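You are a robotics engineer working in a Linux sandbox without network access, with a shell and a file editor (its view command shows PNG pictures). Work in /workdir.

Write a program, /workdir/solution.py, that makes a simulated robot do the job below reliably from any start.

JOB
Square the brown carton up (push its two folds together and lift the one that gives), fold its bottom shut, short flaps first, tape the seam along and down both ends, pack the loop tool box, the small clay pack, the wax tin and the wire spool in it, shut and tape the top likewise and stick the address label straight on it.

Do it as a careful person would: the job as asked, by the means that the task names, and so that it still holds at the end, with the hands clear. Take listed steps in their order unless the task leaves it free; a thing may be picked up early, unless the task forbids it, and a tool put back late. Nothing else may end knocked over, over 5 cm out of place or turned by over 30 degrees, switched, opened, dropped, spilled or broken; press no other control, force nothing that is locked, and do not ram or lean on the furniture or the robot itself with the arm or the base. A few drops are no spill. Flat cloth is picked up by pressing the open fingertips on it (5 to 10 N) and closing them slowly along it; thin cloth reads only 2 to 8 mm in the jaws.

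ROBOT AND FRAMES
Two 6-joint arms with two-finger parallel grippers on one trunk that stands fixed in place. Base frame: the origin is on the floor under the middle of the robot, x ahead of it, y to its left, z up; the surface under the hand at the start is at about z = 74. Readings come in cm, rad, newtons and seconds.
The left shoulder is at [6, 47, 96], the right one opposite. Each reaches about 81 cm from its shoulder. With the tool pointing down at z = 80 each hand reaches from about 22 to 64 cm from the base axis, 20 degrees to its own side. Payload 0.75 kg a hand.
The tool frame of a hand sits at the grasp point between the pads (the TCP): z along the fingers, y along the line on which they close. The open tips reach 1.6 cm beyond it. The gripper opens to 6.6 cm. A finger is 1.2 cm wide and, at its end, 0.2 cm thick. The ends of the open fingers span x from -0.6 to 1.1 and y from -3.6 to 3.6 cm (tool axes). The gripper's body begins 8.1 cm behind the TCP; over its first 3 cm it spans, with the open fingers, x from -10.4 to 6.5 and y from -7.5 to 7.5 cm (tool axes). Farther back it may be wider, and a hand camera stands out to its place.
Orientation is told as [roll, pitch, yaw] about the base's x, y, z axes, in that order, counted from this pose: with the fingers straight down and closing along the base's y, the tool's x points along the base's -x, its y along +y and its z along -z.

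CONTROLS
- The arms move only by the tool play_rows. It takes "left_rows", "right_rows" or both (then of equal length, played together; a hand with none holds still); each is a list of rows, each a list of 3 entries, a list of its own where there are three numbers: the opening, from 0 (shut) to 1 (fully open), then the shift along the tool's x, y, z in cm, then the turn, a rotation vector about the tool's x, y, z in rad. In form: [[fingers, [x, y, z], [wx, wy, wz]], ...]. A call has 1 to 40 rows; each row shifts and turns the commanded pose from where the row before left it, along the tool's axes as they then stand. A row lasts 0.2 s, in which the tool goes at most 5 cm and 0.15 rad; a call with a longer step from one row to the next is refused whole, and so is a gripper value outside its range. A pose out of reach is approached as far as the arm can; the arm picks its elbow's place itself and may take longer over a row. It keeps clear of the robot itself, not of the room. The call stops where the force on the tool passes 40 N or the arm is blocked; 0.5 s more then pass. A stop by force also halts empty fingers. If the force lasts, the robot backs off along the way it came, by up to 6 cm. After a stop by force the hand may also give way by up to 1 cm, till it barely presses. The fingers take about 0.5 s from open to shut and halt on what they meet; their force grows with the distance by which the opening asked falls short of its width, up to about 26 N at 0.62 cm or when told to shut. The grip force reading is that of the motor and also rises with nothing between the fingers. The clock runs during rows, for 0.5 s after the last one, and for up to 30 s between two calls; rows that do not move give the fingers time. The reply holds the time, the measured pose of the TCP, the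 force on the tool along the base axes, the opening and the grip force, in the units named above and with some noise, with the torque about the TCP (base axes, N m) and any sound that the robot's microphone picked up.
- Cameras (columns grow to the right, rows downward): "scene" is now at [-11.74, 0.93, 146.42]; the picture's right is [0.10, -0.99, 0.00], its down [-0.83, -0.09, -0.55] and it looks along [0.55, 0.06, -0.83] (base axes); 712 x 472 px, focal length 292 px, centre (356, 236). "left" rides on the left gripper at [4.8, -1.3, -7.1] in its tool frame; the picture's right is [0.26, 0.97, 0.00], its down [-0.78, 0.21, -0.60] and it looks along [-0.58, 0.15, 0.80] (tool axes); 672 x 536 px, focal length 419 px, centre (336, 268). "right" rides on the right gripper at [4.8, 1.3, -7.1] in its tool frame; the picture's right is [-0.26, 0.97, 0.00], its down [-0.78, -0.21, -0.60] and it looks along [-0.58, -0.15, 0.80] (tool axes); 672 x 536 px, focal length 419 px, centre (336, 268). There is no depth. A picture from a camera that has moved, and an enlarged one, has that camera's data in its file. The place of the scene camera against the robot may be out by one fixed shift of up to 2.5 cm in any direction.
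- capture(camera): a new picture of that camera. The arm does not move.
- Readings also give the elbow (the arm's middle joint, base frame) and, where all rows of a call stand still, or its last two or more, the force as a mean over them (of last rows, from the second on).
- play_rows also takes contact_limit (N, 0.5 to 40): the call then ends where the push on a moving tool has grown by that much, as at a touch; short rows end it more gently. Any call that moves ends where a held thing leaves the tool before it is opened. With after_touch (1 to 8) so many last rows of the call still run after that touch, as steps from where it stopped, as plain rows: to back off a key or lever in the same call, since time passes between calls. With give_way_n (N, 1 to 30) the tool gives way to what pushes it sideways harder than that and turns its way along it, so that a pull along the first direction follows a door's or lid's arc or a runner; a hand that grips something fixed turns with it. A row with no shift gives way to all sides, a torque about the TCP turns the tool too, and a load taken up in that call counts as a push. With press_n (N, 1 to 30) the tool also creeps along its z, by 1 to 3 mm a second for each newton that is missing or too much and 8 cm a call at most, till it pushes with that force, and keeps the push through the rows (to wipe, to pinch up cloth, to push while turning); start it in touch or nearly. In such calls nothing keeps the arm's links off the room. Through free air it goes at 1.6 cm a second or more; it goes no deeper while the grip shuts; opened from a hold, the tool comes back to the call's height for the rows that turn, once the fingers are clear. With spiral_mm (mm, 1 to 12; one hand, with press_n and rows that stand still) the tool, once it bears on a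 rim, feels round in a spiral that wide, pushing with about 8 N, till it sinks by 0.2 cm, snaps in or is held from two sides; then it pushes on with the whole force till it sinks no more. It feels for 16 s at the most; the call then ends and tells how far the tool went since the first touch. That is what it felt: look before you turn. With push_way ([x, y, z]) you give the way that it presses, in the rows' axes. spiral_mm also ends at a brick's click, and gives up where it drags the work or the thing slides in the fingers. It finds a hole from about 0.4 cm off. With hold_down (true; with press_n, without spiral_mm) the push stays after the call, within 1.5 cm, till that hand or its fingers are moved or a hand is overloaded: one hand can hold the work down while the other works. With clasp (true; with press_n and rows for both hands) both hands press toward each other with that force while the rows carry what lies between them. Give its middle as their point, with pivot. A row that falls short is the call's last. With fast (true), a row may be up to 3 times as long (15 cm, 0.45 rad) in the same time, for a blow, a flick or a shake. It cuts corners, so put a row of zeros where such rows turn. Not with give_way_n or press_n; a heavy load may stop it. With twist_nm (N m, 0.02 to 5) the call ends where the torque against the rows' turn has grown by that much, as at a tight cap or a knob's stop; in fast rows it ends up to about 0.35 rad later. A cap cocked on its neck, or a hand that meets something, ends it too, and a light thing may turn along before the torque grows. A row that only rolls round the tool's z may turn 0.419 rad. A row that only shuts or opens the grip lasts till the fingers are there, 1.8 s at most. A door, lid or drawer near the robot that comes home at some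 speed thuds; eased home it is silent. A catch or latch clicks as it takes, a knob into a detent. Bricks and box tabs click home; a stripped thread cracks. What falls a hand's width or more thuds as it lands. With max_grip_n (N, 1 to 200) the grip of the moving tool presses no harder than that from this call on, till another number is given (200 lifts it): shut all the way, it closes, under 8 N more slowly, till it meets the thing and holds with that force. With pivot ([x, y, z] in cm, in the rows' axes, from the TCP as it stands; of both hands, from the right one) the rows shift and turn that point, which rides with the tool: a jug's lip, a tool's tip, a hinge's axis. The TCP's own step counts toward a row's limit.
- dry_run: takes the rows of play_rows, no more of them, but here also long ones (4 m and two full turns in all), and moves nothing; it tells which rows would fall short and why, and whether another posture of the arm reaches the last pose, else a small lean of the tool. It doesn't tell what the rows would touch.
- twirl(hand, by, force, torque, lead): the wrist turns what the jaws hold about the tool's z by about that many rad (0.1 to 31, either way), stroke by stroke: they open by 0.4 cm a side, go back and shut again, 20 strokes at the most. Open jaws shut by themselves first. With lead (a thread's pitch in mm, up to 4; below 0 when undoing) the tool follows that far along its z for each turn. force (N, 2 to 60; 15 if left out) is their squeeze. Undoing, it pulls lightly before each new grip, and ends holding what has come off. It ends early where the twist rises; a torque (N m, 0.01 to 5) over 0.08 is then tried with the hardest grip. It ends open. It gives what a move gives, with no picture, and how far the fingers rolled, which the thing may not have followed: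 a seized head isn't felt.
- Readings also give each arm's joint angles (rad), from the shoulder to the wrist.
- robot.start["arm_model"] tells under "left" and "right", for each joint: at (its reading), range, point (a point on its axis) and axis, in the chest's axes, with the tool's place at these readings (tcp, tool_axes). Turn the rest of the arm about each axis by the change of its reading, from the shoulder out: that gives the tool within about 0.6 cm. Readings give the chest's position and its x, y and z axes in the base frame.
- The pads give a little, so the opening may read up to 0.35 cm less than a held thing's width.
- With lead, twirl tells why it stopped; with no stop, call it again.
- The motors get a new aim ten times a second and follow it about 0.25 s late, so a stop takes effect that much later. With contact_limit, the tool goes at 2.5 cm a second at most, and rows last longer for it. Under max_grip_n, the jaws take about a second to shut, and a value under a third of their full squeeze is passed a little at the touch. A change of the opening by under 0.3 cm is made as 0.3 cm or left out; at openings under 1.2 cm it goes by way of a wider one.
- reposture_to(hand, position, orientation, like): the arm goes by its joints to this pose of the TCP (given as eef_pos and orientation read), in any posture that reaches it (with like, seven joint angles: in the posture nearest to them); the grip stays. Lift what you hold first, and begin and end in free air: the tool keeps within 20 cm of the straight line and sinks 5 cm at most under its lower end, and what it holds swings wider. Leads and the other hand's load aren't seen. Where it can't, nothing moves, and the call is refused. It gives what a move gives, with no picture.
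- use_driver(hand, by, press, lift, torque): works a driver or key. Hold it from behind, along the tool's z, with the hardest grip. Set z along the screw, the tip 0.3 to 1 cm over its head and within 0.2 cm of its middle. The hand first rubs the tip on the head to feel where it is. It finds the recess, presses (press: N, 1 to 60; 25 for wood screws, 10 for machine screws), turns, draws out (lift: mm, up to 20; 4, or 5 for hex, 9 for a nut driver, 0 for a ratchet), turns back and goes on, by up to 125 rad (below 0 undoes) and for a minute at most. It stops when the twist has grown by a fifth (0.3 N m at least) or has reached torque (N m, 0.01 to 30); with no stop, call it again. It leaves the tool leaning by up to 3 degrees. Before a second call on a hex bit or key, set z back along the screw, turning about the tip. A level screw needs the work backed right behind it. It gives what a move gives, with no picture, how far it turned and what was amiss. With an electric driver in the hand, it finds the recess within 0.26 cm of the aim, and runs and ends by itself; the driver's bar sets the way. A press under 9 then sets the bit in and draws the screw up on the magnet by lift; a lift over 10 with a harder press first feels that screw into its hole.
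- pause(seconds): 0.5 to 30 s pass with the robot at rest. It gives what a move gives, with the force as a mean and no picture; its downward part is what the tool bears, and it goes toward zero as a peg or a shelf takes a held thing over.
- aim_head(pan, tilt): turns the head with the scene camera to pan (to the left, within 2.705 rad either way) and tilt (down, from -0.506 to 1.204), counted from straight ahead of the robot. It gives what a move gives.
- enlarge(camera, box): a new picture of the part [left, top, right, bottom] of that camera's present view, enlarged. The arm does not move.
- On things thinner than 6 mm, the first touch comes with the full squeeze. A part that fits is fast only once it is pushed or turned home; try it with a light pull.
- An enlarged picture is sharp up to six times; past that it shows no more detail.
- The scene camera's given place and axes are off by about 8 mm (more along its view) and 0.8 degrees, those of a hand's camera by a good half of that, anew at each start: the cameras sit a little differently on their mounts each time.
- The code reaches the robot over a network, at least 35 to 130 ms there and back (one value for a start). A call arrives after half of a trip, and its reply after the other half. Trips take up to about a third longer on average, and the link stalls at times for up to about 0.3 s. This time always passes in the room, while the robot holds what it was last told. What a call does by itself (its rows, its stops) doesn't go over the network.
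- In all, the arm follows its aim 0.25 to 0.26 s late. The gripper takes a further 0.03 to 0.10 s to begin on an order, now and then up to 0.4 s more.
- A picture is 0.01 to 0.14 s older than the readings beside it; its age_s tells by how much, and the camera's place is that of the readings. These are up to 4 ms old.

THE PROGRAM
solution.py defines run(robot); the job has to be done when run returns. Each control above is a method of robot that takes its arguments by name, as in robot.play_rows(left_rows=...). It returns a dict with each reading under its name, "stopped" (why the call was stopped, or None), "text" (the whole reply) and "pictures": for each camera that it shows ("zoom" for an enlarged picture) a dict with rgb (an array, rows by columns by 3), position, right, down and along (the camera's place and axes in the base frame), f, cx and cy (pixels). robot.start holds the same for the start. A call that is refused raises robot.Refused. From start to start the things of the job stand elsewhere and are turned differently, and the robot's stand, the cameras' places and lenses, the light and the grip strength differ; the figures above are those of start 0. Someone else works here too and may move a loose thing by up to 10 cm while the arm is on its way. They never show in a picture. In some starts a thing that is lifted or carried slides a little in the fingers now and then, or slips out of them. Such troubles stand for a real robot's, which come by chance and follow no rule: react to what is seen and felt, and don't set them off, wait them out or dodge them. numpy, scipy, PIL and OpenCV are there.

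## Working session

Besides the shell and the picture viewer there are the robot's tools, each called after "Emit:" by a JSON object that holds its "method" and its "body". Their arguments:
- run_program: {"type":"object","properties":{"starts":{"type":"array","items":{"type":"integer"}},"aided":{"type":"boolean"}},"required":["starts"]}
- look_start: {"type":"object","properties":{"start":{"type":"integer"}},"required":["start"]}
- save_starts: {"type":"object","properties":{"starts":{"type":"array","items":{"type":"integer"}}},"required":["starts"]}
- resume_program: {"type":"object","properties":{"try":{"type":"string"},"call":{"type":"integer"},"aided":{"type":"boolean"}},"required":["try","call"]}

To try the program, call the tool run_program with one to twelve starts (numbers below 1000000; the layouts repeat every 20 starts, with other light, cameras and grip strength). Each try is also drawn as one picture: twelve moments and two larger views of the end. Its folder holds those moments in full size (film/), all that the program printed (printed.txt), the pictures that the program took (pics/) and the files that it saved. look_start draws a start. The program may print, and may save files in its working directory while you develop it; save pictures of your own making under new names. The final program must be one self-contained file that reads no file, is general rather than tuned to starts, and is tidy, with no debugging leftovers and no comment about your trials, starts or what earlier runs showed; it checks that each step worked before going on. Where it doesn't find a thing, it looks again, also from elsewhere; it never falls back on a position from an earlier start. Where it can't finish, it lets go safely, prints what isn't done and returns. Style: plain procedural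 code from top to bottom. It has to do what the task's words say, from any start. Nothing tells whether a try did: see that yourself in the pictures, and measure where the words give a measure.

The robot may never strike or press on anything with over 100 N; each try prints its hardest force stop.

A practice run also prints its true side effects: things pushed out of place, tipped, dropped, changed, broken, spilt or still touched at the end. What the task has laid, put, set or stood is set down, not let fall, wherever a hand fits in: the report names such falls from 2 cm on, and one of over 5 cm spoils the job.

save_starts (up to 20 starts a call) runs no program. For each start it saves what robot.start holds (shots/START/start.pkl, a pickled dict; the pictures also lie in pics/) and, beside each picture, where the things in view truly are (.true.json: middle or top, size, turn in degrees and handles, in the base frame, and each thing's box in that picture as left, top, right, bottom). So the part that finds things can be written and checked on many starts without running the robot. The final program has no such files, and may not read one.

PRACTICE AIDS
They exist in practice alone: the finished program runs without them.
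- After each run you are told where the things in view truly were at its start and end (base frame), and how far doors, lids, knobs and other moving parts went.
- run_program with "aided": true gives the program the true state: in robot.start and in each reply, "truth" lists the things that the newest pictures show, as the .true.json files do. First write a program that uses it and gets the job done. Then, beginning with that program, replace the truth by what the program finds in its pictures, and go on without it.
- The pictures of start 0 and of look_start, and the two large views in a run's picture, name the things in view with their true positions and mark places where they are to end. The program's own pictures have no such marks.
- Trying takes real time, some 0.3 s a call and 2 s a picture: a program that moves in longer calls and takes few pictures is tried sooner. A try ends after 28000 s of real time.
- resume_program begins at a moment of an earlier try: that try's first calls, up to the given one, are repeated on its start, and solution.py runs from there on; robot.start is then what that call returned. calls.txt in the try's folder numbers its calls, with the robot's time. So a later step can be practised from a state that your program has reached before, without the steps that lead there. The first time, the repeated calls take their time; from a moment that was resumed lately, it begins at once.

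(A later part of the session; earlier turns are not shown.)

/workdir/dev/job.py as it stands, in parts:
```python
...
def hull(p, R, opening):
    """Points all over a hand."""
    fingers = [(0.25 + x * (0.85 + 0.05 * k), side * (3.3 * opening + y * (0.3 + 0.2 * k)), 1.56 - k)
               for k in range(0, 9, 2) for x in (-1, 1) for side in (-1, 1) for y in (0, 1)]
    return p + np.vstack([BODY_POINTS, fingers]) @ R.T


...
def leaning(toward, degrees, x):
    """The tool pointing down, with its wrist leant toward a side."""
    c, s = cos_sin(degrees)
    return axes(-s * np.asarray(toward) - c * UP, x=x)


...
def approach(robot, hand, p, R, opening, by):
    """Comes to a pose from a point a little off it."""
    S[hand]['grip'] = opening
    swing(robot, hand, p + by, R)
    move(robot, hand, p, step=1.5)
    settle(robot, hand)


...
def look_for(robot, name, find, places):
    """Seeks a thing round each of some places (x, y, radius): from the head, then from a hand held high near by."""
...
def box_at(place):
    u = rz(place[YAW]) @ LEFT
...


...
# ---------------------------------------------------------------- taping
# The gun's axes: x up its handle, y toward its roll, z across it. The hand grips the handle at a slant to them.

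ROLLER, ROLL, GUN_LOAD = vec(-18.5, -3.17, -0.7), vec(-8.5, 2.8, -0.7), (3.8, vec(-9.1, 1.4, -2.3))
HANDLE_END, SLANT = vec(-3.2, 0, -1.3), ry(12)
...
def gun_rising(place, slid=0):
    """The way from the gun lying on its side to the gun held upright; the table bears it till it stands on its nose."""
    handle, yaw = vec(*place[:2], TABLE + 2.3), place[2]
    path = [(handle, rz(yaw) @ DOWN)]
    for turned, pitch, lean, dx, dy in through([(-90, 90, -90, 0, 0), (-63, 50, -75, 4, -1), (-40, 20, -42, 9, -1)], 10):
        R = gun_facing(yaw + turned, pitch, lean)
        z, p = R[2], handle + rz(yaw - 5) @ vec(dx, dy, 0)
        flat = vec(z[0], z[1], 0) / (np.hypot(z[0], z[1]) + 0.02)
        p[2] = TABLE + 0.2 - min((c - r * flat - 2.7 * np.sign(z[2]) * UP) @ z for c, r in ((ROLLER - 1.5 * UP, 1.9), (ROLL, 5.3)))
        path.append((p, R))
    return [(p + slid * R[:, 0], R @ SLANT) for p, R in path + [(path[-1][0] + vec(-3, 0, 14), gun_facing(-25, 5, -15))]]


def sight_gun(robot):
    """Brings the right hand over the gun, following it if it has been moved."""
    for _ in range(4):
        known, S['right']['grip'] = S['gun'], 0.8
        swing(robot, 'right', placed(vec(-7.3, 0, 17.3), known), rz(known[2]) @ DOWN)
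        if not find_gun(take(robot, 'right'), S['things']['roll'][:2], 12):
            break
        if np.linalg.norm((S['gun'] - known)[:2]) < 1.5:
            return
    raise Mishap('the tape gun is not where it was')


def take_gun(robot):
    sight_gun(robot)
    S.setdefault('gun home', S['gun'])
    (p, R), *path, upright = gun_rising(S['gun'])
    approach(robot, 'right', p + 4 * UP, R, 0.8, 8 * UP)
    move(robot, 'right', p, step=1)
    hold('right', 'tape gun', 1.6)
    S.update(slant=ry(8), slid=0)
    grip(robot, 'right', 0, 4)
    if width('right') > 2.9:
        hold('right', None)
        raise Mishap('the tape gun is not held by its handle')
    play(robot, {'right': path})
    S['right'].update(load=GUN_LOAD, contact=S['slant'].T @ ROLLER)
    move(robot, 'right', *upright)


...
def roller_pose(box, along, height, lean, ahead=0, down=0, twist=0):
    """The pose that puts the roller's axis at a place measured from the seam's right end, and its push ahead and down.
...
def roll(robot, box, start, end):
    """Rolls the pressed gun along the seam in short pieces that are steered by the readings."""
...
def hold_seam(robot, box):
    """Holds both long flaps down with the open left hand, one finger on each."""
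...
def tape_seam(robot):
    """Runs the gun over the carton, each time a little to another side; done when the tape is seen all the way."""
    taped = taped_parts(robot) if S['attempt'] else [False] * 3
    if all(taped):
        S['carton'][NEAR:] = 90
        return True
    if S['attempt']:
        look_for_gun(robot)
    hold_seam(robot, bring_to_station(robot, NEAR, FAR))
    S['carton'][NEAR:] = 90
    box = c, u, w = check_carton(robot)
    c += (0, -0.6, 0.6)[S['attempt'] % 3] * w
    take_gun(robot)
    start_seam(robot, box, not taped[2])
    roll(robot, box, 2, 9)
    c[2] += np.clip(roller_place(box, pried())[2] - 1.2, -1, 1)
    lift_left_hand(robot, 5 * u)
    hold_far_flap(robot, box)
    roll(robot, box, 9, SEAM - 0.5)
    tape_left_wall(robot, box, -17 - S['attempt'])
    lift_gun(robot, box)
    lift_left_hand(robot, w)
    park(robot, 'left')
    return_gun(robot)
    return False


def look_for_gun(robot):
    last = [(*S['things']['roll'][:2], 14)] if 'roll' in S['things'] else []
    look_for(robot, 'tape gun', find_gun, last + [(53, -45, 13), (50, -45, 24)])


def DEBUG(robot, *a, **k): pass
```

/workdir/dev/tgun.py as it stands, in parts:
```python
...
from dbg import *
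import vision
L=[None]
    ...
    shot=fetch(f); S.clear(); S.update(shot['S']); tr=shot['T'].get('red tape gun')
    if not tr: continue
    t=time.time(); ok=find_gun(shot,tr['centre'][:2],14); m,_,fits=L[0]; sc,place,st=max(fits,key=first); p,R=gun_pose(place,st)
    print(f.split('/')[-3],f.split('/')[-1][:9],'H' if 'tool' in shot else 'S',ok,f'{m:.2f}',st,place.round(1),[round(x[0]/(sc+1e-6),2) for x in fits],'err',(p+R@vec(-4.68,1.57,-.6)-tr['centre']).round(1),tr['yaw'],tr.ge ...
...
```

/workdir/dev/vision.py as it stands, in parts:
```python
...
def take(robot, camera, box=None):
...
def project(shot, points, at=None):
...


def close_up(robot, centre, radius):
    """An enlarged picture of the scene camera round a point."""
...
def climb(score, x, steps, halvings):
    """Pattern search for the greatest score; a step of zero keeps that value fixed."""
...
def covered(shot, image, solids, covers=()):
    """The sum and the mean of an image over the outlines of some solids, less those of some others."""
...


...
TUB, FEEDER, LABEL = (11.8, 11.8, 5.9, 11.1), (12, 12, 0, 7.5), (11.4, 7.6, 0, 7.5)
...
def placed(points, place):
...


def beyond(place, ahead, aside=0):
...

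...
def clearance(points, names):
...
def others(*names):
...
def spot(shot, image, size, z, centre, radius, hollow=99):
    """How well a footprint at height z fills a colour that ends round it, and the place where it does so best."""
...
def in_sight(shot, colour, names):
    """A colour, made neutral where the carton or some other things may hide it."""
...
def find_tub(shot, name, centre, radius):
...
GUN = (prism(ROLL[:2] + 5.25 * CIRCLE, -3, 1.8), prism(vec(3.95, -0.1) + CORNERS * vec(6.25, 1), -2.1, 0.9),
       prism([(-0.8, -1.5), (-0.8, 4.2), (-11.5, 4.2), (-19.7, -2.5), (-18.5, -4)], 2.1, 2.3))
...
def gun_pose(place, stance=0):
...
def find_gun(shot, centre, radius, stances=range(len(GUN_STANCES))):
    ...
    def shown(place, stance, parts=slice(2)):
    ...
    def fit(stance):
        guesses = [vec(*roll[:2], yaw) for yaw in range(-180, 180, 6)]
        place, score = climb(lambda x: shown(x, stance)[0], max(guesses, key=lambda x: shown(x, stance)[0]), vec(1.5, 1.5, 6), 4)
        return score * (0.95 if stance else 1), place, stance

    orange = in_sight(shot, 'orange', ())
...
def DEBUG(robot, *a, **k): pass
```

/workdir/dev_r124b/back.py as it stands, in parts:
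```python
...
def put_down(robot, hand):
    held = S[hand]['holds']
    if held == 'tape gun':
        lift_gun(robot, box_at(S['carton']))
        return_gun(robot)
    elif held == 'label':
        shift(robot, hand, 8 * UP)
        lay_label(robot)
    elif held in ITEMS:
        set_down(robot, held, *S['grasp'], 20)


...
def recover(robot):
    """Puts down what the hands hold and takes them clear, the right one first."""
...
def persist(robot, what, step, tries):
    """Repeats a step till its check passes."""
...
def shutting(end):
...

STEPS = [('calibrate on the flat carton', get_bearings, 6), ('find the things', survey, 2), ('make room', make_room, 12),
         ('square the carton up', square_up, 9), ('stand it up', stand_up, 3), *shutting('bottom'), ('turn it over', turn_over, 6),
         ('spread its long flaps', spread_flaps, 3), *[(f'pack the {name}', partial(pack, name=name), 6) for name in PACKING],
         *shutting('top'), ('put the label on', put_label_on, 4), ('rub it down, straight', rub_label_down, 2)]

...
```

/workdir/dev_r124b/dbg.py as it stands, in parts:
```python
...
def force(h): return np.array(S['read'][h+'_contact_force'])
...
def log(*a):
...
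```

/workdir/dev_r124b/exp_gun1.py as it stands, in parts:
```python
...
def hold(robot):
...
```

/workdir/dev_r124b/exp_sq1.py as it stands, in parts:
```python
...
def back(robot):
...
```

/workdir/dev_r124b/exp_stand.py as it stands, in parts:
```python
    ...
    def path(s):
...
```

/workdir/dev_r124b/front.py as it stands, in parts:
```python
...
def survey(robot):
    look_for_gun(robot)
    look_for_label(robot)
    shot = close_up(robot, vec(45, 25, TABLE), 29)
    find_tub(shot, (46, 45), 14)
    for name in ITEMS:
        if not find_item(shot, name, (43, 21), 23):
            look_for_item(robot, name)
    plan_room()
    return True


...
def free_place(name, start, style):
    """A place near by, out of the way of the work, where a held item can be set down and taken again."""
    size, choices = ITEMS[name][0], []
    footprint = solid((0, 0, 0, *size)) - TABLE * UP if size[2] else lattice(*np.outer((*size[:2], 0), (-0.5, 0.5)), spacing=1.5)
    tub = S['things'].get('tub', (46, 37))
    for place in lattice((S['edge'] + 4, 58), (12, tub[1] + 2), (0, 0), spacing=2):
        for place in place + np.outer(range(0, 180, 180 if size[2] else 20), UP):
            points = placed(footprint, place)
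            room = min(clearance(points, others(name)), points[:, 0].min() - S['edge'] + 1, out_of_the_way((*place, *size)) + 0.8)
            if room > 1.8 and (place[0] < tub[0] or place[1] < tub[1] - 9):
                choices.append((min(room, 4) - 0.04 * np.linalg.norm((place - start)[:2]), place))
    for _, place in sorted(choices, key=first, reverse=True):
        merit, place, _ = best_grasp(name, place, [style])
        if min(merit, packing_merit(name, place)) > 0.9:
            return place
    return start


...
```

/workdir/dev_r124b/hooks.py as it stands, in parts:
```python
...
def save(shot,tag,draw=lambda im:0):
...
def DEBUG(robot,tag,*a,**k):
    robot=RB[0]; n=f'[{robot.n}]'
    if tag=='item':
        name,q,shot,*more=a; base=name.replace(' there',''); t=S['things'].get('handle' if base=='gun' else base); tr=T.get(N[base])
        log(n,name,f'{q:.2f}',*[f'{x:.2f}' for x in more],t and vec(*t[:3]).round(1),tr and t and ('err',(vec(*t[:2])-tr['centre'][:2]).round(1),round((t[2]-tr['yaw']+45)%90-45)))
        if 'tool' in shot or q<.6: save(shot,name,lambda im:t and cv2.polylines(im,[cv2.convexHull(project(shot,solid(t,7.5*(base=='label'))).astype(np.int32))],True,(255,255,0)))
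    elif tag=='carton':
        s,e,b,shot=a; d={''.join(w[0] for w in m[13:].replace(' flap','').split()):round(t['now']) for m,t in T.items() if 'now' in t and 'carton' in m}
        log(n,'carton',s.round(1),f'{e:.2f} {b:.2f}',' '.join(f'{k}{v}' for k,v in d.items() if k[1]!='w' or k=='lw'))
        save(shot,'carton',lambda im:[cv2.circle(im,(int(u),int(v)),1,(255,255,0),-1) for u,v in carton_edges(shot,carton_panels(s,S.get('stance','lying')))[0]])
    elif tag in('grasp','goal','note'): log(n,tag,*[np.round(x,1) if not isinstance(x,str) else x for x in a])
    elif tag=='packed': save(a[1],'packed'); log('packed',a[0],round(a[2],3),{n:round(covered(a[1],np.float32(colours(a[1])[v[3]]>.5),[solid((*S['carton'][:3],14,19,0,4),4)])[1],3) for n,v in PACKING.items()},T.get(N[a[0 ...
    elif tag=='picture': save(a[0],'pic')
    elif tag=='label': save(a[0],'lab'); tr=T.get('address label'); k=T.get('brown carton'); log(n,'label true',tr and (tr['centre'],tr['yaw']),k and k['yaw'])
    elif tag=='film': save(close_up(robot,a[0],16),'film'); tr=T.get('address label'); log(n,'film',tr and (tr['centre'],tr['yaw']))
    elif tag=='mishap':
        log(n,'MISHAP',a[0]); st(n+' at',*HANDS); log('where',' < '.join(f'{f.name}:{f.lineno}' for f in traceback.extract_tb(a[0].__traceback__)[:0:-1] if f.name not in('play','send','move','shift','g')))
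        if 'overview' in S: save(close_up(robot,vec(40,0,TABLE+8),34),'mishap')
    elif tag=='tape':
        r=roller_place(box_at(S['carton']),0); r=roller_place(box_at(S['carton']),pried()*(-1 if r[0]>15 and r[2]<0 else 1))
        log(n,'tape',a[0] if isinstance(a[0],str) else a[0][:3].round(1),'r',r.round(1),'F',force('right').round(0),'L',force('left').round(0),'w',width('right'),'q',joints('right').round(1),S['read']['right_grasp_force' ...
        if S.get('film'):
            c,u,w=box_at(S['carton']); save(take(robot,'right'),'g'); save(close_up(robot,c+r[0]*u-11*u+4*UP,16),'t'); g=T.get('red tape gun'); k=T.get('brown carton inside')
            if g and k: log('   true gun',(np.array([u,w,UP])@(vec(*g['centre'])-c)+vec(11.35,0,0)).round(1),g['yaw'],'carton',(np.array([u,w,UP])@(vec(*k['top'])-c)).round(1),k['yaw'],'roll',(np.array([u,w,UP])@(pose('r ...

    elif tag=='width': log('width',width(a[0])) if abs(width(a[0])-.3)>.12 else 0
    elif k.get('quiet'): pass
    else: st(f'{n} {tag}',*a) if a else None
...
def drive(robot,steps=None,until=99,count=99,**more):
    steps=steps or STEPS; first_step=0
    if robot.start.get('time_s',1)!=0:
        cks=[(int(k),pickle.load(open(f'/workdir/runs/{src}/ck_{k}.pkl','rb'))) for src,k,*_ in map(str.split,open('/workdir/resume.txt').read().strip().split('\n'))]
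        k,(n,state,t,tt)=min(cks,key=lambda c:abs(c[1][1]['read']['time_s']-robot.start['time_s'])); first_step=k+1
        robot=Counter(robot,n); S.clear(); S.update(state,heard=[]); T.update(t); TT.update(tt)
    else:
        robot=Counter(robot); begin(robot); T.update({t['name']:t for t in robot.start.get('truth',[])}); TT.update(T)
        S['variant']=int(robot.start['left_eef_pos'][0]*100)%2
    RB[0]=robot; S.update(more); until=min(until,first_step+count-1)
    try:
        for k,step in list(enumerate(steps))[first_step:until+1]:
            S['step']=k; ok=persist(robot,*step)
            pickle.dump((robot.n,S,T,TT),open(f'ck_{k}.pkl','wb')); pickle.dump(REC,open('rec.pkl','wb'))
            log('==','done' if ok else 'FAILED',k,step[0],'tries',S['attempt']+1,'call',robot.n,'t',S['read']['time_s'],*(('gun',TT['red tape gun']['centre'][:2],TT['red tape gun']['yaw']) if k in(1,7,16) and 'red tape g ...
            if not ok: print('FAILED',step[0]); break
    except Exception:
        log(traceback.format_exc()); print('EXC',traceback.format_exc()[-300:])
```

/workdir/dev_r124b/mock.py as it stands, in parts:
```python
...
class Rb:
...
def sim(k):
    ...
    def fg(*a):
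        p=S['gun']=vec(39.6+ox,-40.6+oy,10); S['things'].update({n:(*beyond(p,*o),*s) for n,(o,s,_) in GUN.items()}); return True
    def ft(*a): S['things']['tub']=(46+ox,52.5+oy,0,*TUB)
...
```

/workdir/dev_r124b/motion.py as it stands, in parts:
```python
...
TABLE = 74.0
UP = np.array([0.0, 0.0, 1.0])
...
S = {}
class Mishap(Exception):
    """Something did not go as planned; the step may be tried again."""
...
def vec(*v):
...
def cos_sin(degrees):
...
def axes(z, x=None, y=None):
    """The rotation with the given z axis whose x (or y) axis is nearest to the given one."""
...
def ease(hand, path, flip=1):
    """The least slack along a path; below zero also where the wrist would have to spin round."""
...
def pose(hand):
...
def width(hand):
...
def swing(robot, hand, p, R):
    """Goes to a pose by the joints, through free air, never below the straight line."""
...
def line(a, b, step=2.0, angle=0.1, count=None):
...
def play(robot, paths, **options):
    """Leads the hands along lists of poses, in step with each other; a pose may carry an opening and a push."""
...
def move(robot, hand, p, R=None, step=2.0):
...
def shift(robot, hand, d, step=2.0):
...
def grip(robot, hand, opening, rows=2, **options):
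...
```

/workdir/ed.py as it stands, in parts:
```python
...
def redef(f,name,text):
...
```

View /workdir/v/a.png

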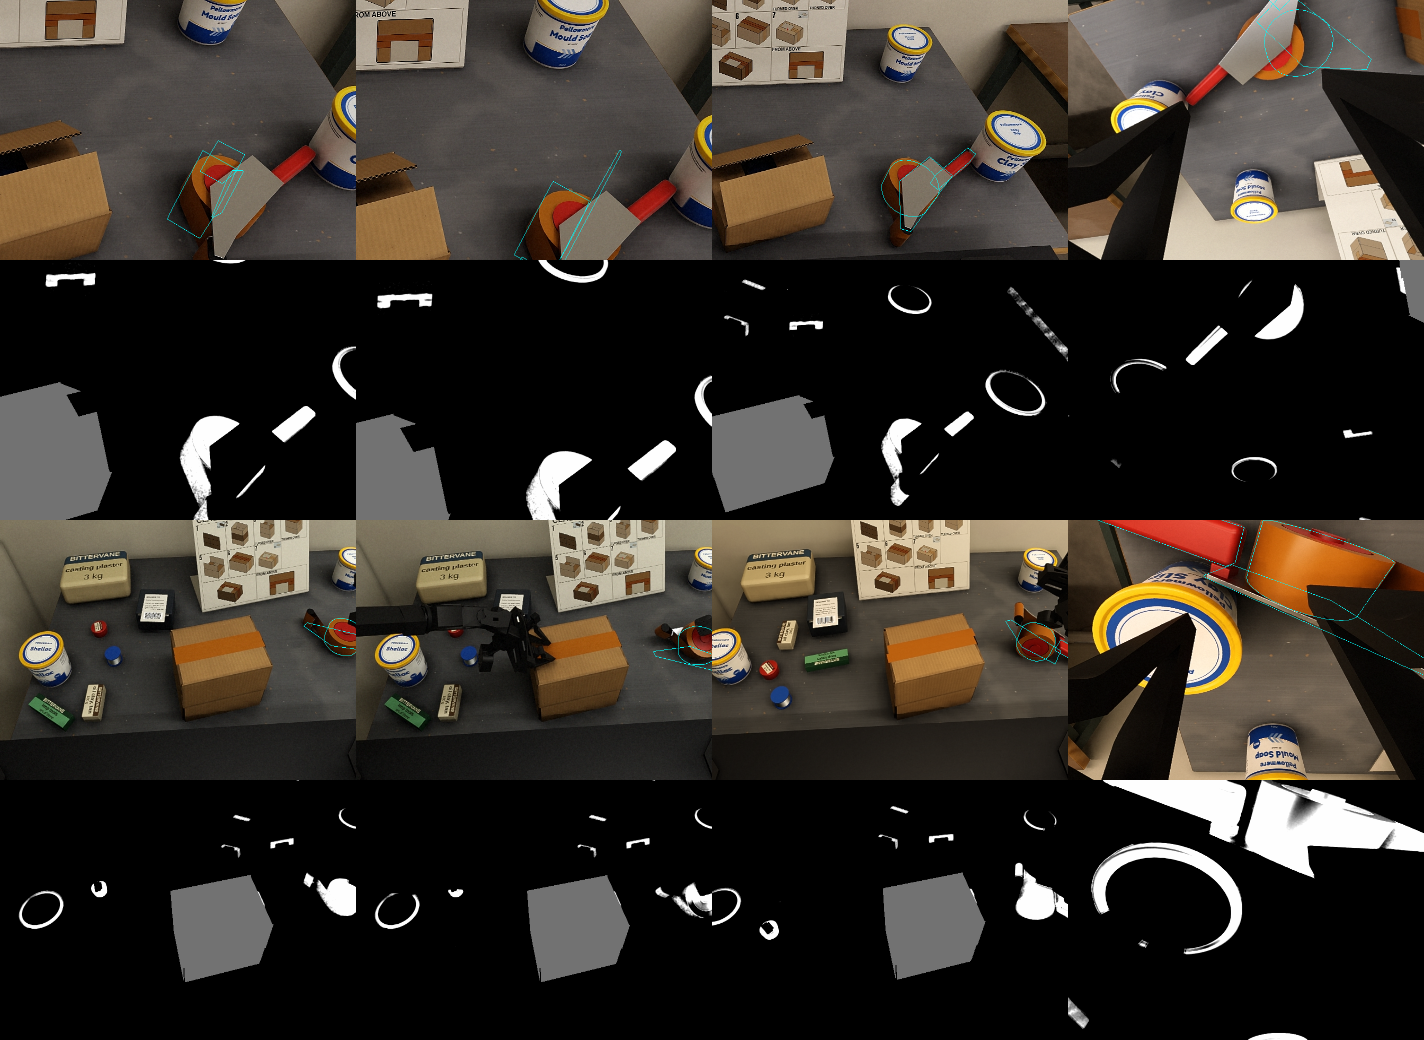

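```bash
cd /workdir; cat > /tmp/e.py <<'EOF'
import sys; sys.path.insert(0,'/workdir'); from ed import *
sub('vision',"""        guesses = [vec(*roll[:2], yaw) for yaw in range(-180, 180, 6)]
        place, score = climb(lambda x: shown(x, stance)[0], max(guesses, key=lambda x: shown(x, stance)[0]), vec(1.5, 1.5, 6), 4)
        return score * (0.95 if stance else 1), place, stance
""","""        def score(place):
            return shown(place, stance)[0]

        guesses = sorted(vec(*roll[:2], 0) + list(product((-4, 0, 4), (-4, 0, 4), range(-180, 180, 12))), key=score)[-3:]
        return max(((best * (0.95 if stance else 1), place, stance) for place, best in (climb(score, x, vec(2, 2, 6), 4) for x in guesses)), key=first)
""")
s=open('/workdir/dev/tgun.py').read()
s=s.replace("    if not tr: continue\n","    old=S['things'].get('roll'); tr=tr or dict(centre=placed(vec(-3.92,-1.03,2.9),old),yaw=round(old[2]),tilt='old')\n")
open('/workdir/dev/tgun.py','w').write(s)
EOF
python3 /tmp/e.py; python3 dev/tgun.py runs/124_start50/s/{0912_gun,0913_gun,0914_gun,0918_gun}.png runs/124_start46/s/{0316_mishap,0679_gun}.png;  python3 dev/tgun.py $(ls runs/11[23]_*/s/*gun*.png runs/124_*/s/*gun*.png | grep -v -E "124_start(46|50)") > /tmp/g.txt; wc -l /tmp/g.txt; awk '{print $3,$4,$6}' /tmp/g.txt | sort | uniq -c; head -8 /tmp/g.txt; grep -v "True [0-9.]* 0 " /tmp/g.txt
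```

```text
124_start50 0912_gun. S True 0.56 1 [ 34.4 -43.7 121.1] [-0.53, 1.0, 0.1, 0.26, 0.11] err [ 0.1 -0.4 -0.3] 120.0 176 0.5s
124_start50 0913_gun. S True 0.59 1 [ 34.4 -43.7 121.1] [0.03, 1.0, 0.41, 0.41, 0.41] err [ 0.1 -0.4 -0.3] 120.0 176 0.5s
124_start50 0914_gun. S True 0.60 1 [ 34.2 -43.7 122.2] [-0.85, 1.0, 0.04, 0.19, 0.06] err [-0.  -0.4 -0.3] 120.0 176 0.5s
124_start50 0918_gun. H True 0.64 1 [ 34.3 -43.4 120.8] [-1.22, 1.0, -0.35, -0.48, -0.59] err [-0.  -0.1 -0.3] 120.0 176 0.5s
124_start46 0316_mish S True 0.87 0 [ 45.4 -46.2  53.2] [1.0, 0.47, 0.96, 0.65, 0.8] err [ 2.7 -1.5 -2. ] 71.0 90 0.5s
124_start46 0679_gun. H True 0.51 2 [ 36.4 -56.   76.1] [0.78, 0.46, 1.0, 0.83, 0.92] err [ 1.3 -0.  -0.1] 76.0 90 0.6s
93 /tmp/g.txt
     11 H False 0
     77 H True 0
      1 H True 2
      1 H True 3
      3 H True 4
112_start30 0276_gun. H True 0.76 0 [ 47.7 -42.4   3.4] [1.0, 0.35, 0.69, 0.32, 0.69] err [ 0.6 -0.3 -0. ] 5 old 0.5s
112_start30 0355_gun. H True 0.70 0 [ 48.7 -42.1   5.2] [1.0, 0.36, 0.71, 0.33, 0.57] err [-0.3 -0.1 -0. ] 6 old 0.5s
112_start30 0689_gun. H True 0.64 0 [ 48.7 -42.3   3. ] [1.0, 0.38, 0.83, 0.3, 0.82] err [ 0.  -0.1 -0. ] 4 old 0.6s
112_start31 0340_gun. H True 0.86 0 [ 57.  -42.1   3. ] [1.0, 0.29, 0.68, 0.3, 0.66] err [ 0.3 -0.4 -0. ] 5 old 0.5s
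112_start31 0420_gun. H True 0.81 0 [ 58.4 -41.3   6. ] [1.0, 0.33, 0.63, 0.34, 0.59] err [ 0.1  0.1 -0. ] 6 old 0.5s
112_start31 0499_gun. H True 0.27 2 [ 55.2 -42.3  15.4] [0.92, 0.5, 1.0, 0.49, 1.0] err [-2.8 -0.6  1.9] 6 old 0.6s
112_start32 0290_gun. H True 0.77 0 [ 52.9 -43.1   0.4] [1.0, 0.31, 0.71, 0.35, 0.71] err [ 0.5 -0.6 -0. ] 3 old 0.5s
112_start32 0395_gun. H True 0.76 0 [ 53.9 -42.    3. ] [1.0, 0.36, 0.67, 0.37, 0.67] err [ 0.4 -0.2 -0. ] 5 old 0.5s
112_start31 0499_gun. H True 0.27 2 [ 55.2 -42.3  15.4] [0.92, 0.5, 1.0, 0.49, 1.0] err [-2.8 -0.6  1.9] 6 old 0.6s
112_start39 0561_gun. H False 0.10 0 [ 47.9 -41.3 144.8] [1.0, 0.5, 0.92, 0.5, 0.91] err [ 7.5 -0.2 -0. ] 5 old 0.5s
112_start48 0419_gun. H True 0.51 3 [ 48.6 -40.6  95.6] [0.49, 0.58, 0.69, 1.0, 0.66] err [-0.7 -3.2  7.3] -87 old 0.5s
113_start37 0758_gun. H False 0.15 0 [ 54.6 -46.2 146.6] [1.0, 0.45, 0.89, 0.36, 0.71] err [ 7.5  0.1 -0. ] 6 old 0.5s
113_start37 0761_gun. H False 0.06 0 [ 54.7 -46.2 144. ] [1.0, 0.45, 0.95, 0.44, 0.96] err [ 7.5 -0.2 -0. ] 6 old 0.5s
113_start39 0614_gun. H False 0.13 0 [ 48.5 -42.  144.4] [1.0, 0.49, 0.88, 0.38, 0.81] err [ 7.5 -0.1 -0. ] 5 old 0.5s
113_start39 0617_gun. H False 0.05 0 [ 48.5 -42.1 144. ] [1.0, 0.51, 0.96, 0.46, 0.97] err [ 7.5 -0.2 -0. ] 5 old 0.6s
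113_start39 0700_gun. H True 0.32 4 [  45.1  -42.5 -163.9] [0.99, 0.53, 0.98, 0.48, 1.0] err [-4.  -0.6  1.3] 5 old 0.6s
113_start39 0798_gun. H False 0.08 0 [ 49.  -41.7 144.8] [1.0, 0.52, 0.94, 0.46, 0.96] err [ 7. -0. -0.] 6 old 0.6s
113_start45 0768_gun. H False 0.12 0 [ 48.9 -42.2 147. ] [1.0, 0.44, 0.87, 0.4, 0.81] err [ 7.5  0.1 -0. ] 6 old 0.6s
124_start49 0267_gun. H False 0.18 0 [ 47.2 -41.8 145.5] [1.0, 0.43, 0.9, 0.42, 0.89] err [ 7.6  0.  -0. ] 6 old 0.6s
124_start57 0287_gun. H False 0.11 0 [ 52.9 -46.7 143.6] [1.0, 0.42, 0.87, 0.42, 0.88] err [ 7.5 -0.1 -0. ] 5 old 0.5s
124_start57 0635_gun. H False 0.09 0 [ 53.2 -46.4 142.5] [1.0, 0.45, 0.91, 0.48, 0.91] err [ 7.5 -0.1 -0. ] 6 old 0.5s
124_start57 0729_gun. H False 0.09 0 [ 53.5 -46.2 143.6] [1.0, 0.44, 0.93, 0.47, 0.94] err [ 7.4 -0.1 -0. ] 6 old 0.5s
124_start60 0383_gun. H True 0.28 4 [  58.   -36.2 -162.8] [0.93, 0.49, 1.0, 0.41, 1.0] err [-3.4 -0.6  1.3] 6 old 0.6s
124_start64 1016_gun. H True 0.36 4 [  56.5  -48.2 -162. ] [0.9, 0.45, 1.0, 0.4, 1.0] err [-3.5 -0.4  1.3] 6 old 0.5s
```

```bash
cd /workdir; cat > /tmp/e.py <<'EOF'
import sys; sys.path.insert(0,'/workdir'); from ed import *
redef('vision','find_gun','''
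def find_gun(shot, centre, radius, stances=range(len(GUN_STANCES)), yaws=range(-180, 180, 12)):
    """Fits the gun's orange roll and red handle, as far as its plate does not hide them."""
    def shown(place, stance, parts=slice(2)):
        p, R = gun_pose(place, stance)
        solids = [p + part @ R.T for part in GUN]
        return covered(shot, orange, solids[parts], solids[2:] if (shot['pose'][0] - p) @ R[:, 2] > 2.3 else ())

    def fit(stance):
        def score(place):
            return shown(place, stance)[0] * (0.95 if stance else 1)

        guesses = sorted(vec(*roll[:2], 0) + list(product((-4, 0, 4), (-4, 0, 4), yaws)), key=score)[-3:]
        return [(*climb(score, guess, vec(2, 2, 6), 4), stance) for guess in guesses]

    orange = in_sight(shot, 'orange', ())
    _, roll = spot(shot, orange, (10.5, 10.5, 5.25, 5.3), TABLE + 4, centre, radius)
    fits = [found for stance in stances for found in fit(stance)]
    place, _, stance = max(fits, key=lambda found: found[1])
    match = min(shown(place, stance, slice(k, k + 1))[1] for k in (0, 1))
    if match > 0.2:
        S['gun'], S['gun stance'] = place, stance
        S['things'].update(roll=(*place, 10.5, 10.5, 5.25, 5.3), handle=(*beyond(place, -12.55, -2.7), 12.5, 2, 0, 4.4))
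    DEBUG(None, 'gun', match, shot, fits)
    return match > 0.2
''')
sub('job',"ROLLER, ROLL, GUN_LOAD = vec(-18.5, -3.17, -0.7), vec(-8.5, 2.8, -0.7), (3.8, vec(-9.1, 1.4, -2.3))","ROLLER, GUN_LOAD = vec(-18.5, -3.17, -0.7), (3.8, vec(-9.1, 1.4, -2.3))")
sub('job',"""# The gun's axes: x up its handle, y toward its roll, z across it. The hand grips the handle at a slant to them.""","""# The hand grips the gun's handle at a slant to the gun's axes.""")
sub('job',"""    handle, yaw = vec(*place[:2], TABLE + 2.3), place[2]
    path = [(handle, rz(yaw) @ DOWN)]
""","""    path = [gun_pose(place)]
    handle, yaw = path[0][0], place[2]
""")
sub('job',"(ROLL, 5.3)))","(ROLL, 5.4)))")
sub('job',"""placed(vec(-7.3, 0, 17.3), known), rz(known[2]) @ DOWN)
        if not find_gun(take(robot, 'right'), S['things']['roll'][:2], 12):""","""placed(vec(-15.9, -2.6, 17.3), known), rz(known[2]) @ DOWN)
        if not find_gun(take(robot, 'right'), known, 12, [0], known[2] + np.arange(-36, 37, 12)):""")
sub('job',"    S.setdefault('gun home', S['gun'])\n","")
sub('job',"""    if S['attempt']:
        look_for_gun(robot)
    hold_seam(""","""    if not persist(robot, *TIDY_GUN):
        return False
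    hold_seam(""")
redef('job','look_for_gun','')
sub('job',"""def take_gun(robot):""",'''def look_for_gun(robot):
    last = [(*S['gun'][:2], 20)] if 'gun' in S else []
    look_for(robot, 'tape gun', find_gun, last + [(50, -47, 22), (42, -35, 30)])


def path_merit(path, opening, *ignored):
    """Above zero where the right hand can follow a path clear of the things on the table."""
    room = min(clearance(hull(p, R, opening), others(*ignored)) for p, R in path)
    return min(room, 12 * ease('right', path), 2)


def topple_gun(robot):
    """Pushes the gun over that stands on edge, to where there is room, and rather onto its plate."""
    def pushing(side, facing, lean):
        way = side * R[:, 2]
        keys = [(-6.5, 17), (-6.5, 3), (-2, 3), (2.5, 2.5), (-1, 17)]
        return [at(p + R @ ROLL + ahead * way + up * UP, leaning(-way, lean, facing * way)) for ahead, up in keys]

    def merit(side, facing, lean):
        points = p + np.vstack(GUN) @ R.T
        fallen = points + np.outer(points[:, 2] - TABLE + 1, side * R[:, 2] - UP)
        room = min(clearance(fallen, others('roll', 'handle')) + 3, fallen[:, 0].min() - S['edge'] + 5, 2)
        return min(path_merit(pushing(side, facing, lean), 0.7, 'roll', 'handle'), room) + 0.4 * side + 0.01 * lean

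    p, R = gun_pose(S['gun'], S['gun stance'])
    choice = max(product((1, -1), (1, -1), (0, 12, 25)), key=lambda choice: merit(*choice))
    DEBUG(robot, 'note', 'topple', *choice, merit(*choice))
    start, *path = pushing(*choice)
    S['right']['grip'] = 0.7
    swing(robot, 'right', *start)
    for point in path:
        move(robot, 'right', *point, step=0.8)


def on_handle(place, stance, along, facing, lean, raised=0, drawn=0, up=0):
    """The pose with the jaws across the handle of the flat gun, or of the gun raised about its nose and drawn back."""
    (p, R), (c, s) = gun_pose(place, stance), cos_sin(raised)
    point = vec(*p[:2], TABLE + up) + (drawn - 19.8) * R[:, 0] + vec(19.8 + along, 2.7) @ [(c, s), (-s, c)] @ [R[:, 0], UP]
    return point, leaning(R[:, 0], lean, facing * np.cross(R[:, 1], -UP))


def replace_gun(robot):
    """Takes the flat gun loosely by its handle, lets it swing down and hang, and lays it on its plate in its place."""
    def lifting(along, facing, lean):
        keys = [(lean, 0, 0, 20), (lean, 0, 0, 0), *[(lean * (1 - k / 4), 20 * k, 3 * k, 0) for k in (1, 2, 3, 4)], (0, 85, 12, 5)]
        return [on_handle(S['gun'], S['gun stance'], along, facing, *key) for key in keys]

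    def laying(along, facing, turned):
        keys = [(30, 85, -8, 5), (30, 85, -8, 1), *[(angle / 2.5, angle, -angle / 25, 0) for angle in range(65, -1, -13)], (0, 0, 0, 20)]
        return [on_handle(S['gun home'] + vec(0, 0, turned), 0, along, facing, *key) for key in keys]

    def merit(along, facing, lean, turned):
        reach = min(path_merit(lifting(along, facing, lean), 0.7, 'handle'), path_merit(laying(along, facing, turned), 0.7, 'roll', 'handle'))
        return reach + 0.08 * along - 0.01 * abs(lean) - 0.03 * abs(turned)

    choices = product((7.5, 4.5, 1.5), (1, -1), (-30, -15, 0, 15, 30), (-25, 0, 25))
    along, facing, lean, turned = max(choices, key=lambda choice: merit(*choice))
    DEBUG(robot, 'note', 'replace', along, facing, lean, turned, merit(along, facing, lean, turned))
    if merit(along, facing, lean, turned) < -1:
        raise Mishap('the tape gun lies where it cannot be gripped')
    (above, handle, *up), (hanging, *down, clear) = lifting(along, facing, lean), laying(along, facing, turned)
    approach(robot, 'right', handle[0] + 4 * UP, handle[1], 0.7, above[0] - handle[0])
    move(robot, 'right', *handle, step=1)
    hold('right', 'gun handle', 1.5)
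    grip(robot, 'right', 0, 7, max_grip_n=12)
    DEBUG(robot, 'gripped', 'right')
    for point in up:
        move(robot, 'right', *point, step=1)
    DEBUG(robot, 'gunfilm')
    swing(robot, 'right', *hanging)
    for point in down:
        move(robot, 'right', *point, step=1)
        DEBUG(robot, 'lay', 'right')
    hold('right', None)
    grip(robot, 'right', 0.7, 4, max_grip_n=200)
    move(robot, 'right', *clear)


def tidy_gun(robot):
    """Sets the gun right if it has fallen or lies astray; done when it lies ready to be taken."""
    look_for_gun(robot)
    off = S['gun'] - S['gun home']
    if S['gun stance'] > 1:
        topple_gun(robot)
    elif S['gun stance'] or np.hypot(*off[:2]) > 12 or abs((off[2] + 180) % 360 - 180) > 20:
        replace_gun(robot)
    else:
        return True
    return False


TIDY_GUN = ('lay the tape gun in its place', tidy_gun, 6)


def take_gun(robot):''')
sub('front',"    look_for_gun(robot)\n","    look_for_gun(robot)\n    S['gun home'] = S['gun']\n    find_tub(close_up(robot, vec(46, -68, TABLE + 6), 20), 'right tub', (46, -69), 14)\n")
sub('front',"find_tub(shot, (46, 45), 14)","find_tub(shot, 'left tub', (46, 45), 14)")
sub('front',"S['things'].get('tub', (46, 37))","S['things'].get('left tub', (46, 37))")
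EOF
python3 /tmp/e.py; grep -n "'tub'" dev/*.py | grep -v exp_; sed -n 1,34p dev/layouts.py; cat lg.sh
```

```text
dev/mock.py:57:    def ft(*a): S['things']['tub']=(46+ox,52.5+oy,0,*TUB)
import json,glob,numpy as np,cv2,pickle
def things(k):
    T={}
    for f in glob.glob(f'/workdir/shots/{k}/pics/*.true.json'):
        d=json.load(open(f))
        for t in (d if isinstance(d,list) else d['things']): T[t['name']]=t
    return T
if __name__=='__main__':
  tiles=[]; s=3.3
  P=lambda x,y:(int((60-y)*s),int((85-x)*s))
  for k in range(20):
    T=things(k); im=np.full((int(72*s),int(125*s),3),255,np.uint8)
    tub=T.get('shellac tub'); o=np.array(tub['centre'][:2])-[46,52.5] if tub else None
    def rect(c,sz,yaw,col):
        a=np.radians(yaw); e=np.array([np.cos(a),np.sin(a)]); n=np.array([-e[1],e[0]]); c=np.array(c[:2])
        cv2.polylines(im,[np.array([P(*(c+e*i*sz[0]/2+n*j*sz[1]/2)) for i,j in((1,1),(1,-1),(-1,-1),(-1,1))])],True,col,1)
    for n,t in T.items():
        if 'size' in t and 'centre' in t and 'carton' not in n and n!='lid': rect(t['centre'],t['size'],t['yaw'],(0,0,255) if 'feeder' in n else (0,120,0))
    c=T['brown carton inside']; a=np.radians(c['yaw']); e=np.array([np.cos(a),np.sin(a)]); n=np.array([-e[1],e[0]]); O=np.array(c['top'][:2])+4.2*n
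    rect(O+7.5*e,(37,24.8),c['yaw'],(0,100,200))
    if o is not None:
        cv2.line(im,P(21+o[0],60),P(21+o[0],-65),(0,0,0)); 
        g=np.array([45.2,-40.25])+o; u=-np.array([np.cos(.183),np.sin(.183)]); w=np.array([u[1],-u[0]])*1
        rol=g-18.8*u; 
        for sg in (1,):
            ww=np.array([-u[1],u[0]])*sg
        rol=g-18.8*u+3.73*ww
        cv2.circle(im,P(*(rol+10.6*u-6*ww)),int(5.25*s),(255,0,0)); cv2.line(im,P(*(g-2.5*u)),P(*(g+9.5*u)),(255,0,0),3); cv2.circle(im,P(*rol),4,(255,0,0))
    for h in (47,-47): cv2.circle(im,P(6,h),int(58*s),(180,180,180))
    for x in (30,40,50,60):
        for y in range(-40,41,10): cv2.circle(im,P(x,y),1 if y else 2,(0,0,0),-1)
    cv2.putText(im,f'{k} {None if o is None else o.round(0)} {c["yaw"]:.0f}',(5,15),0,.45,(0,0,0)); cv2.rectangle(im,(0,0),(im.shape[1]-1,im.shape[0]-1),(0,0,0))
    tiles.append(im)
  cv2.imwrite('/workdir/v/a.png',np.vstack([np.hstack(tiles[i:i+4]) for i in range(0,20,4)]))
#!/bin/bash
# lg.sh [run glob] [grep -v pattern] : compact log
d=$(ls -d /workdir/runs/${1:-*} | sort -V | tail -1); echo $d
grep -v "^ *File\|~~~\|^Traceback\|^    \|held thing left${2:+\\|$2}" $d/log.txt | sed 's/  */ /g; s/ q \[.*//; s/ er \[[^]]*\]//; s/array//g' | cut -c1-${CUT:-150} | awk '/heard/{printf "%s", $0; next}1' | sed "s/ TEXT \['heard://g; s/'\]//g" | tail -${TAIL:-200}
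```

```bash
cd /workdir; cat > /tmp/e.py <<'EOF'
import sys; sys.path.insert(0,'/workdir'); from ed import *
redef('job','path_merit','''
def path_merit(path, *ignored):
    """Above zero where the right hand can follow a path clear of the things on the table and of the robot's own deck."""
    points = np.vstack([hull(p, R, 0.7) for p, R in path])
    room = min(clearance(points, others(*ignored)), np.maximum(points[:, 0] - 18, points[:, 2] - 85).min())
    return min(room, 12 * ease('right', path), 2)
''')
sub('job',"path_merit(pushing(side, facing, lean), 0.7, 'roll', 'handle')","path_merit(pushing(side, facing, lean), 'roll', 'handle')")
redef('job','replace_gun','''
def lay_gun(robot):
    """Takes the hanging gun to its place and lowers it there, with its nose trailing on the table."""
    hanging, *down, clear = S['laying']
    shift(robot, 'right', max(0, hanging[0][2] - S['right']['aim'][0][2]) * UP)
    swing(robot, 'right', *hanging)
    DEBUG(robot, 'gunfilm')
    for point in down:
        move(robot, 'right', *point, step=1)
        DEBUG(robot, 'lay', 'right')
    hold('right', None)
    grip(robot, 'right', 0.7, 4, max_grip_n=200)
    move(robot, 'right', *clear)


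def replace_gun(robot):
    """Takes the flat gun loosely by its handle and lets it swing down and hang, so that it can be laid on its plate."""
    def lifting(along, facing, lean):
        keys = [(lean, 0, 0, 20), *[(lean + k * (20 - lean) / 5, 20 * k, 2 * k, 0) for k in range(5)], (20, 85, 9, 5)]
        return [on_handle(S['gun'], S['gun stance'], along, facing, *key) for key in keys]

    def laying(along, facing, turned):
        keys = [(40, 85, -2, 5), (40, 85, -2, 1), (26, 65, 3.5), (20, 50, 4.5), (14, 35, 4.5), (7, 18, 2.5), (0, 0, 0), (0, 0, 0, 20)]
        return [on_handle(S['gun home'] + turned * UP, 0, along, facing, *key) for key in keys]

    def merit(along, facing, lean, turned):
        reach = min(path_merit(lifting(along, facing, lean), 'handle'), path_merit(laying(along, facing, turned), 'roll', 'handle'))
        return reach + 0.08 * along - 0.01 * abs(lean) - 0.03 * abs(turned)

    choices = product((7, 4, 1.5), (1, -1), (-30, -15, 0, 15, 30), (-30, 0, 30))
    along, facing, lean, turned = max(choices, key=lambda choice: merit(*choice))
    DEBUG(robot, 'note', 'replace', along, facing, lean, turned, merit(along, facing, lean, turned))
    if merit(along, facing, lean, turned) < -1:
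        raise Mishap('the tape gun lies where it cannot be gripped')
    (_, (p, R), *up), S['laying'] = lifting(along, facing, lean), laying(along, facing, turned)
    approach(robot, 'right', p + 4 * UP, R, 0.7, 16 * UP)
    move(robot, 'right', p, step=1)
    hold('right', "gun's handle", 1.5)
    grip(robot, 'right', 0, 7, max_grip_n=12)
    DEBUG(robot, 'gripped', 'right')
    for point in up:
        move(robot, 'right', *point, step=1)
    lay_gun(robot)
''')
sub('job',"""

TIDY_GUN = ('lay the tape gun in its place', tidy_gun, 6)
""","")
sub('job',"    if not persist(robot, *TIDY_GUN):","    if not any(tidy_gun(robot) for _ in range(4)):")
sub('back',"""    elif held == 'label':""","""    elif held == "gun's handle":
        lay_gun(robot)
    elif held == 'label':""")
sub('back',"""STEPS = [(""","""TIDY = ('leave the tape gun lying in its place', tidy_gun, 7)
STEPS = [(""")
sub('back',"*shutting('bottom'), ('turn it over', turn_over, 6),\n         ('spread","*shutting('bottom'), TIDY, ('turn it over', turn_over, 6),\n         ('spread")
sub('back',"rub_label_down, 2)]","rub_label_down, 2), TIDY]")
sub('mock',"""p=S['gun']=vec(39.6+ox,-40.6+oy,10); S['things'].update({n:(*beyond(p,*o),*s) for n,(o,s,_) in GUN.items()}); return True""",
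"""p=S['gun']=vec(48+ox,-37.3+oy,6); S['gun stance']=0; S['things'].update(roll=(*p,10.5,10.5,5.25,5.3),handle=(*beyond(p,-12.55,-2.7),12.5,2,0,4.4)); return True""")
sub('mock',"def ft(*a): S['things']['tub']=(46+ox,52.5+oy,0,*TUB)","def ft(s,n,*a): S['things'][n]=(46+ox,(52.5 if 'left' in n else -62)+oy,0,*TUB)")
sub('hooks',"    elif tag=='picture':","""    elif tag=='gun':
        m,shot,fits=a; place,sc,stn=max(fits,key=lambda f:f[1]); p,R=gun_pose(place,stn); tr=T.get('red tape gun')
        log(n,'gun',f'{m:.2f}',stn,place.round(1),'next',round(max([f[1] for f in fits if f[2]!=stn],default=0)/(sc+1e-6),2),*(('err',(p+R@vec(-4.68,1.57,-.6)-tr['centre']).round(1),tr['yaw'],tr.get('tilt')) if tr else ()))
        save(shot,'gun',lambda im:[cv2.polylines(im,[cv2.convexHull(np.clip(project(shot,p+part@R.T),-3000,3000).astype(np.int32))],True,(255,255,0)) for part in GUN])
    elif tag=='gunfilm':
        if S.get('gunfilm'): save(close_up(robot,vec(50,-45,TABLE+14),26),'film')
    elif tag=='lay':
        if S.get('gunfilm'):
            log('   lay',pose('right')[0].round(0),'e',(pose('right')[0]-S['right']['aim'][0]).round(1),'F',force('right').round(0),width('right'))
            if 94<S['right']['aim'][0][2]<101: save(close_up(robot,vec(50,-45,TABLE+14),26),'film')
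    elif tag=='picture':""")
sub('hooks',"k in(1,7,16)","k in(1,7,17)")
EOF
python3 /tmp/e.py; python3 dev/mock.py "[0,2,6]" 2>&1 | tail; cat > /tmp/r.py <<'EOF'
import sys; sys.path.insert(0,'/workdir/dev')
import job
from back import *
class Stop(Exception): pass
out=[]
def D(r,tag,*a):
    out.append(a[1:]); raise Stop
job.DEBUG=D
rng=np.random.default_rng(0)
for ox,oy in((-5,0),(0,-7),(5,-15),(5,0),(-5,-15)):
  for fn,sts in((replace_gun,(0,1)),(topple_gun,(2,3,4))):
    out.clear()
    for k in range(40):
        S.clear(); home=vec(48+ox,-37.3+oy,6); S['edge']=26+ox
        S['things']={'carton':(np.clip(32.5+ox,33.5,37),-10.4,13.5,23,23,0,17.5),'right tub':(46+ox,-62+oy,0,*TUB)}
        while True:
            p=home+vec(rng.uniform(-14,4),rng.uniform(-12,8),rng.uniform(-180,180)); st=rng.choice(sts); g,R=gun_pose(p,st)
            if min(clearance(g+np.vstack(GUN)@R.T,['right tub']),clearance(g+np.vstack(GUN)@R.T,['carton'])+3)>0: break
        S.update({'gun':p,'gun stance':st,'gun home':home}); S['things'].update(roll=(*p,10.5,10.5,5.25,5.3),handle=(*beyond(p,-12.55,-2.7),12.5,2,0,4.4))
        try: fn(None)
        except Stop: pass
    m=np.array([o[-1] for o in out]); print(ox,oy,fn.__name__,np.sort(m)[[0,1,2,3,4,6,10,20]].round(1),'first',np.mean([o[0] for o in out]).round(1))
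EOF
python3 /tmp/r.py
```

```text
The carton is packed, taped and labelled.
0 calls 472 rows 4481 skew 0 overbend/r:reach0.03
The carton is packed, taped and labelled.
2 calls 470 rows 4419 skew -15 
The carton is packed, taped and labelled.
6 calls 470 rows 4415 skew 0 
-5 0 replace_gun [-1.7 -0.8  0.4  0.4  0.5  1.2  2.   2.3] first 3.8
-5 0 topple_gun [-2.2 -1.5 -1.  -0.8 -0.6  0.2  0.8  2.1] first 0.4
0 -7 replace_gun [-2.1  0.3  0.3  0.4  0.4  0.9  1.4  2.1] first 4.8
0 -7 topple_gun [-2.2 -1.6 -1.4  0.3  0.6  1.2  1.7  2.4] first 0.6
5 -15 replace_gun [-3.  -1.3 -1.2 -0.7  0.5  1.2  1.8  2.3] first 4.8
5 -15 topple_gun [-1.4  0.   1.6  1.7  1.8  1.8  2.4  2.6] first 0.6
5 0 replace_gun [-1.5 -0.7 -0.2 -0.1  0.4  0.7  1.4  2.1] first 4.0
5 0 topple_gun [-3.3 -3.3 -2.3 -2.2 -0.6 -0.1  1.2  1.8] first 0.3
-5 -15 replace_gun [-0.5 -0.5  0.   0.9  1.8  1.9  2.1  2.3] first 4.5
-5 -15 topple_gun [-4.6 -3.3 -1.1  1.4  1.7  1.8  2.5  2.6] first 0.6
```

```bash
cd /workdir; cat >> dev/hooks.py <<'EOF'
def drop(robot):
    rng=np.random.default_rng(int(S['read']['time_s']*10)); take_gun(robot); box=box_at(S['carton'])
    if rng.random()<.7:
        path=line(S['right']['aim'],roller_pose(box,*[(-8,7,-8),(-5,-5,-32)][rng.integers(2)])[:2]); play(robot,{'right':path[:rng.integers(1,len(path)+1)]})
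    hold('right',None); grip(robot,'right',1,4); recover(robot); log('dropped'); return True
DROP=('drop',drop,2)
EOF
cat > solution.py <<'EOF'
import sys; sys.path.insert(0,'/workdir/dev')
from hooks import *
def run(robot): drive(robot,STEPS[:5]+[DROP,TIDY,DROP,TIDY]+STEPS[5:9],gunfilm=True)
EOF
```

```text
(no output)
```

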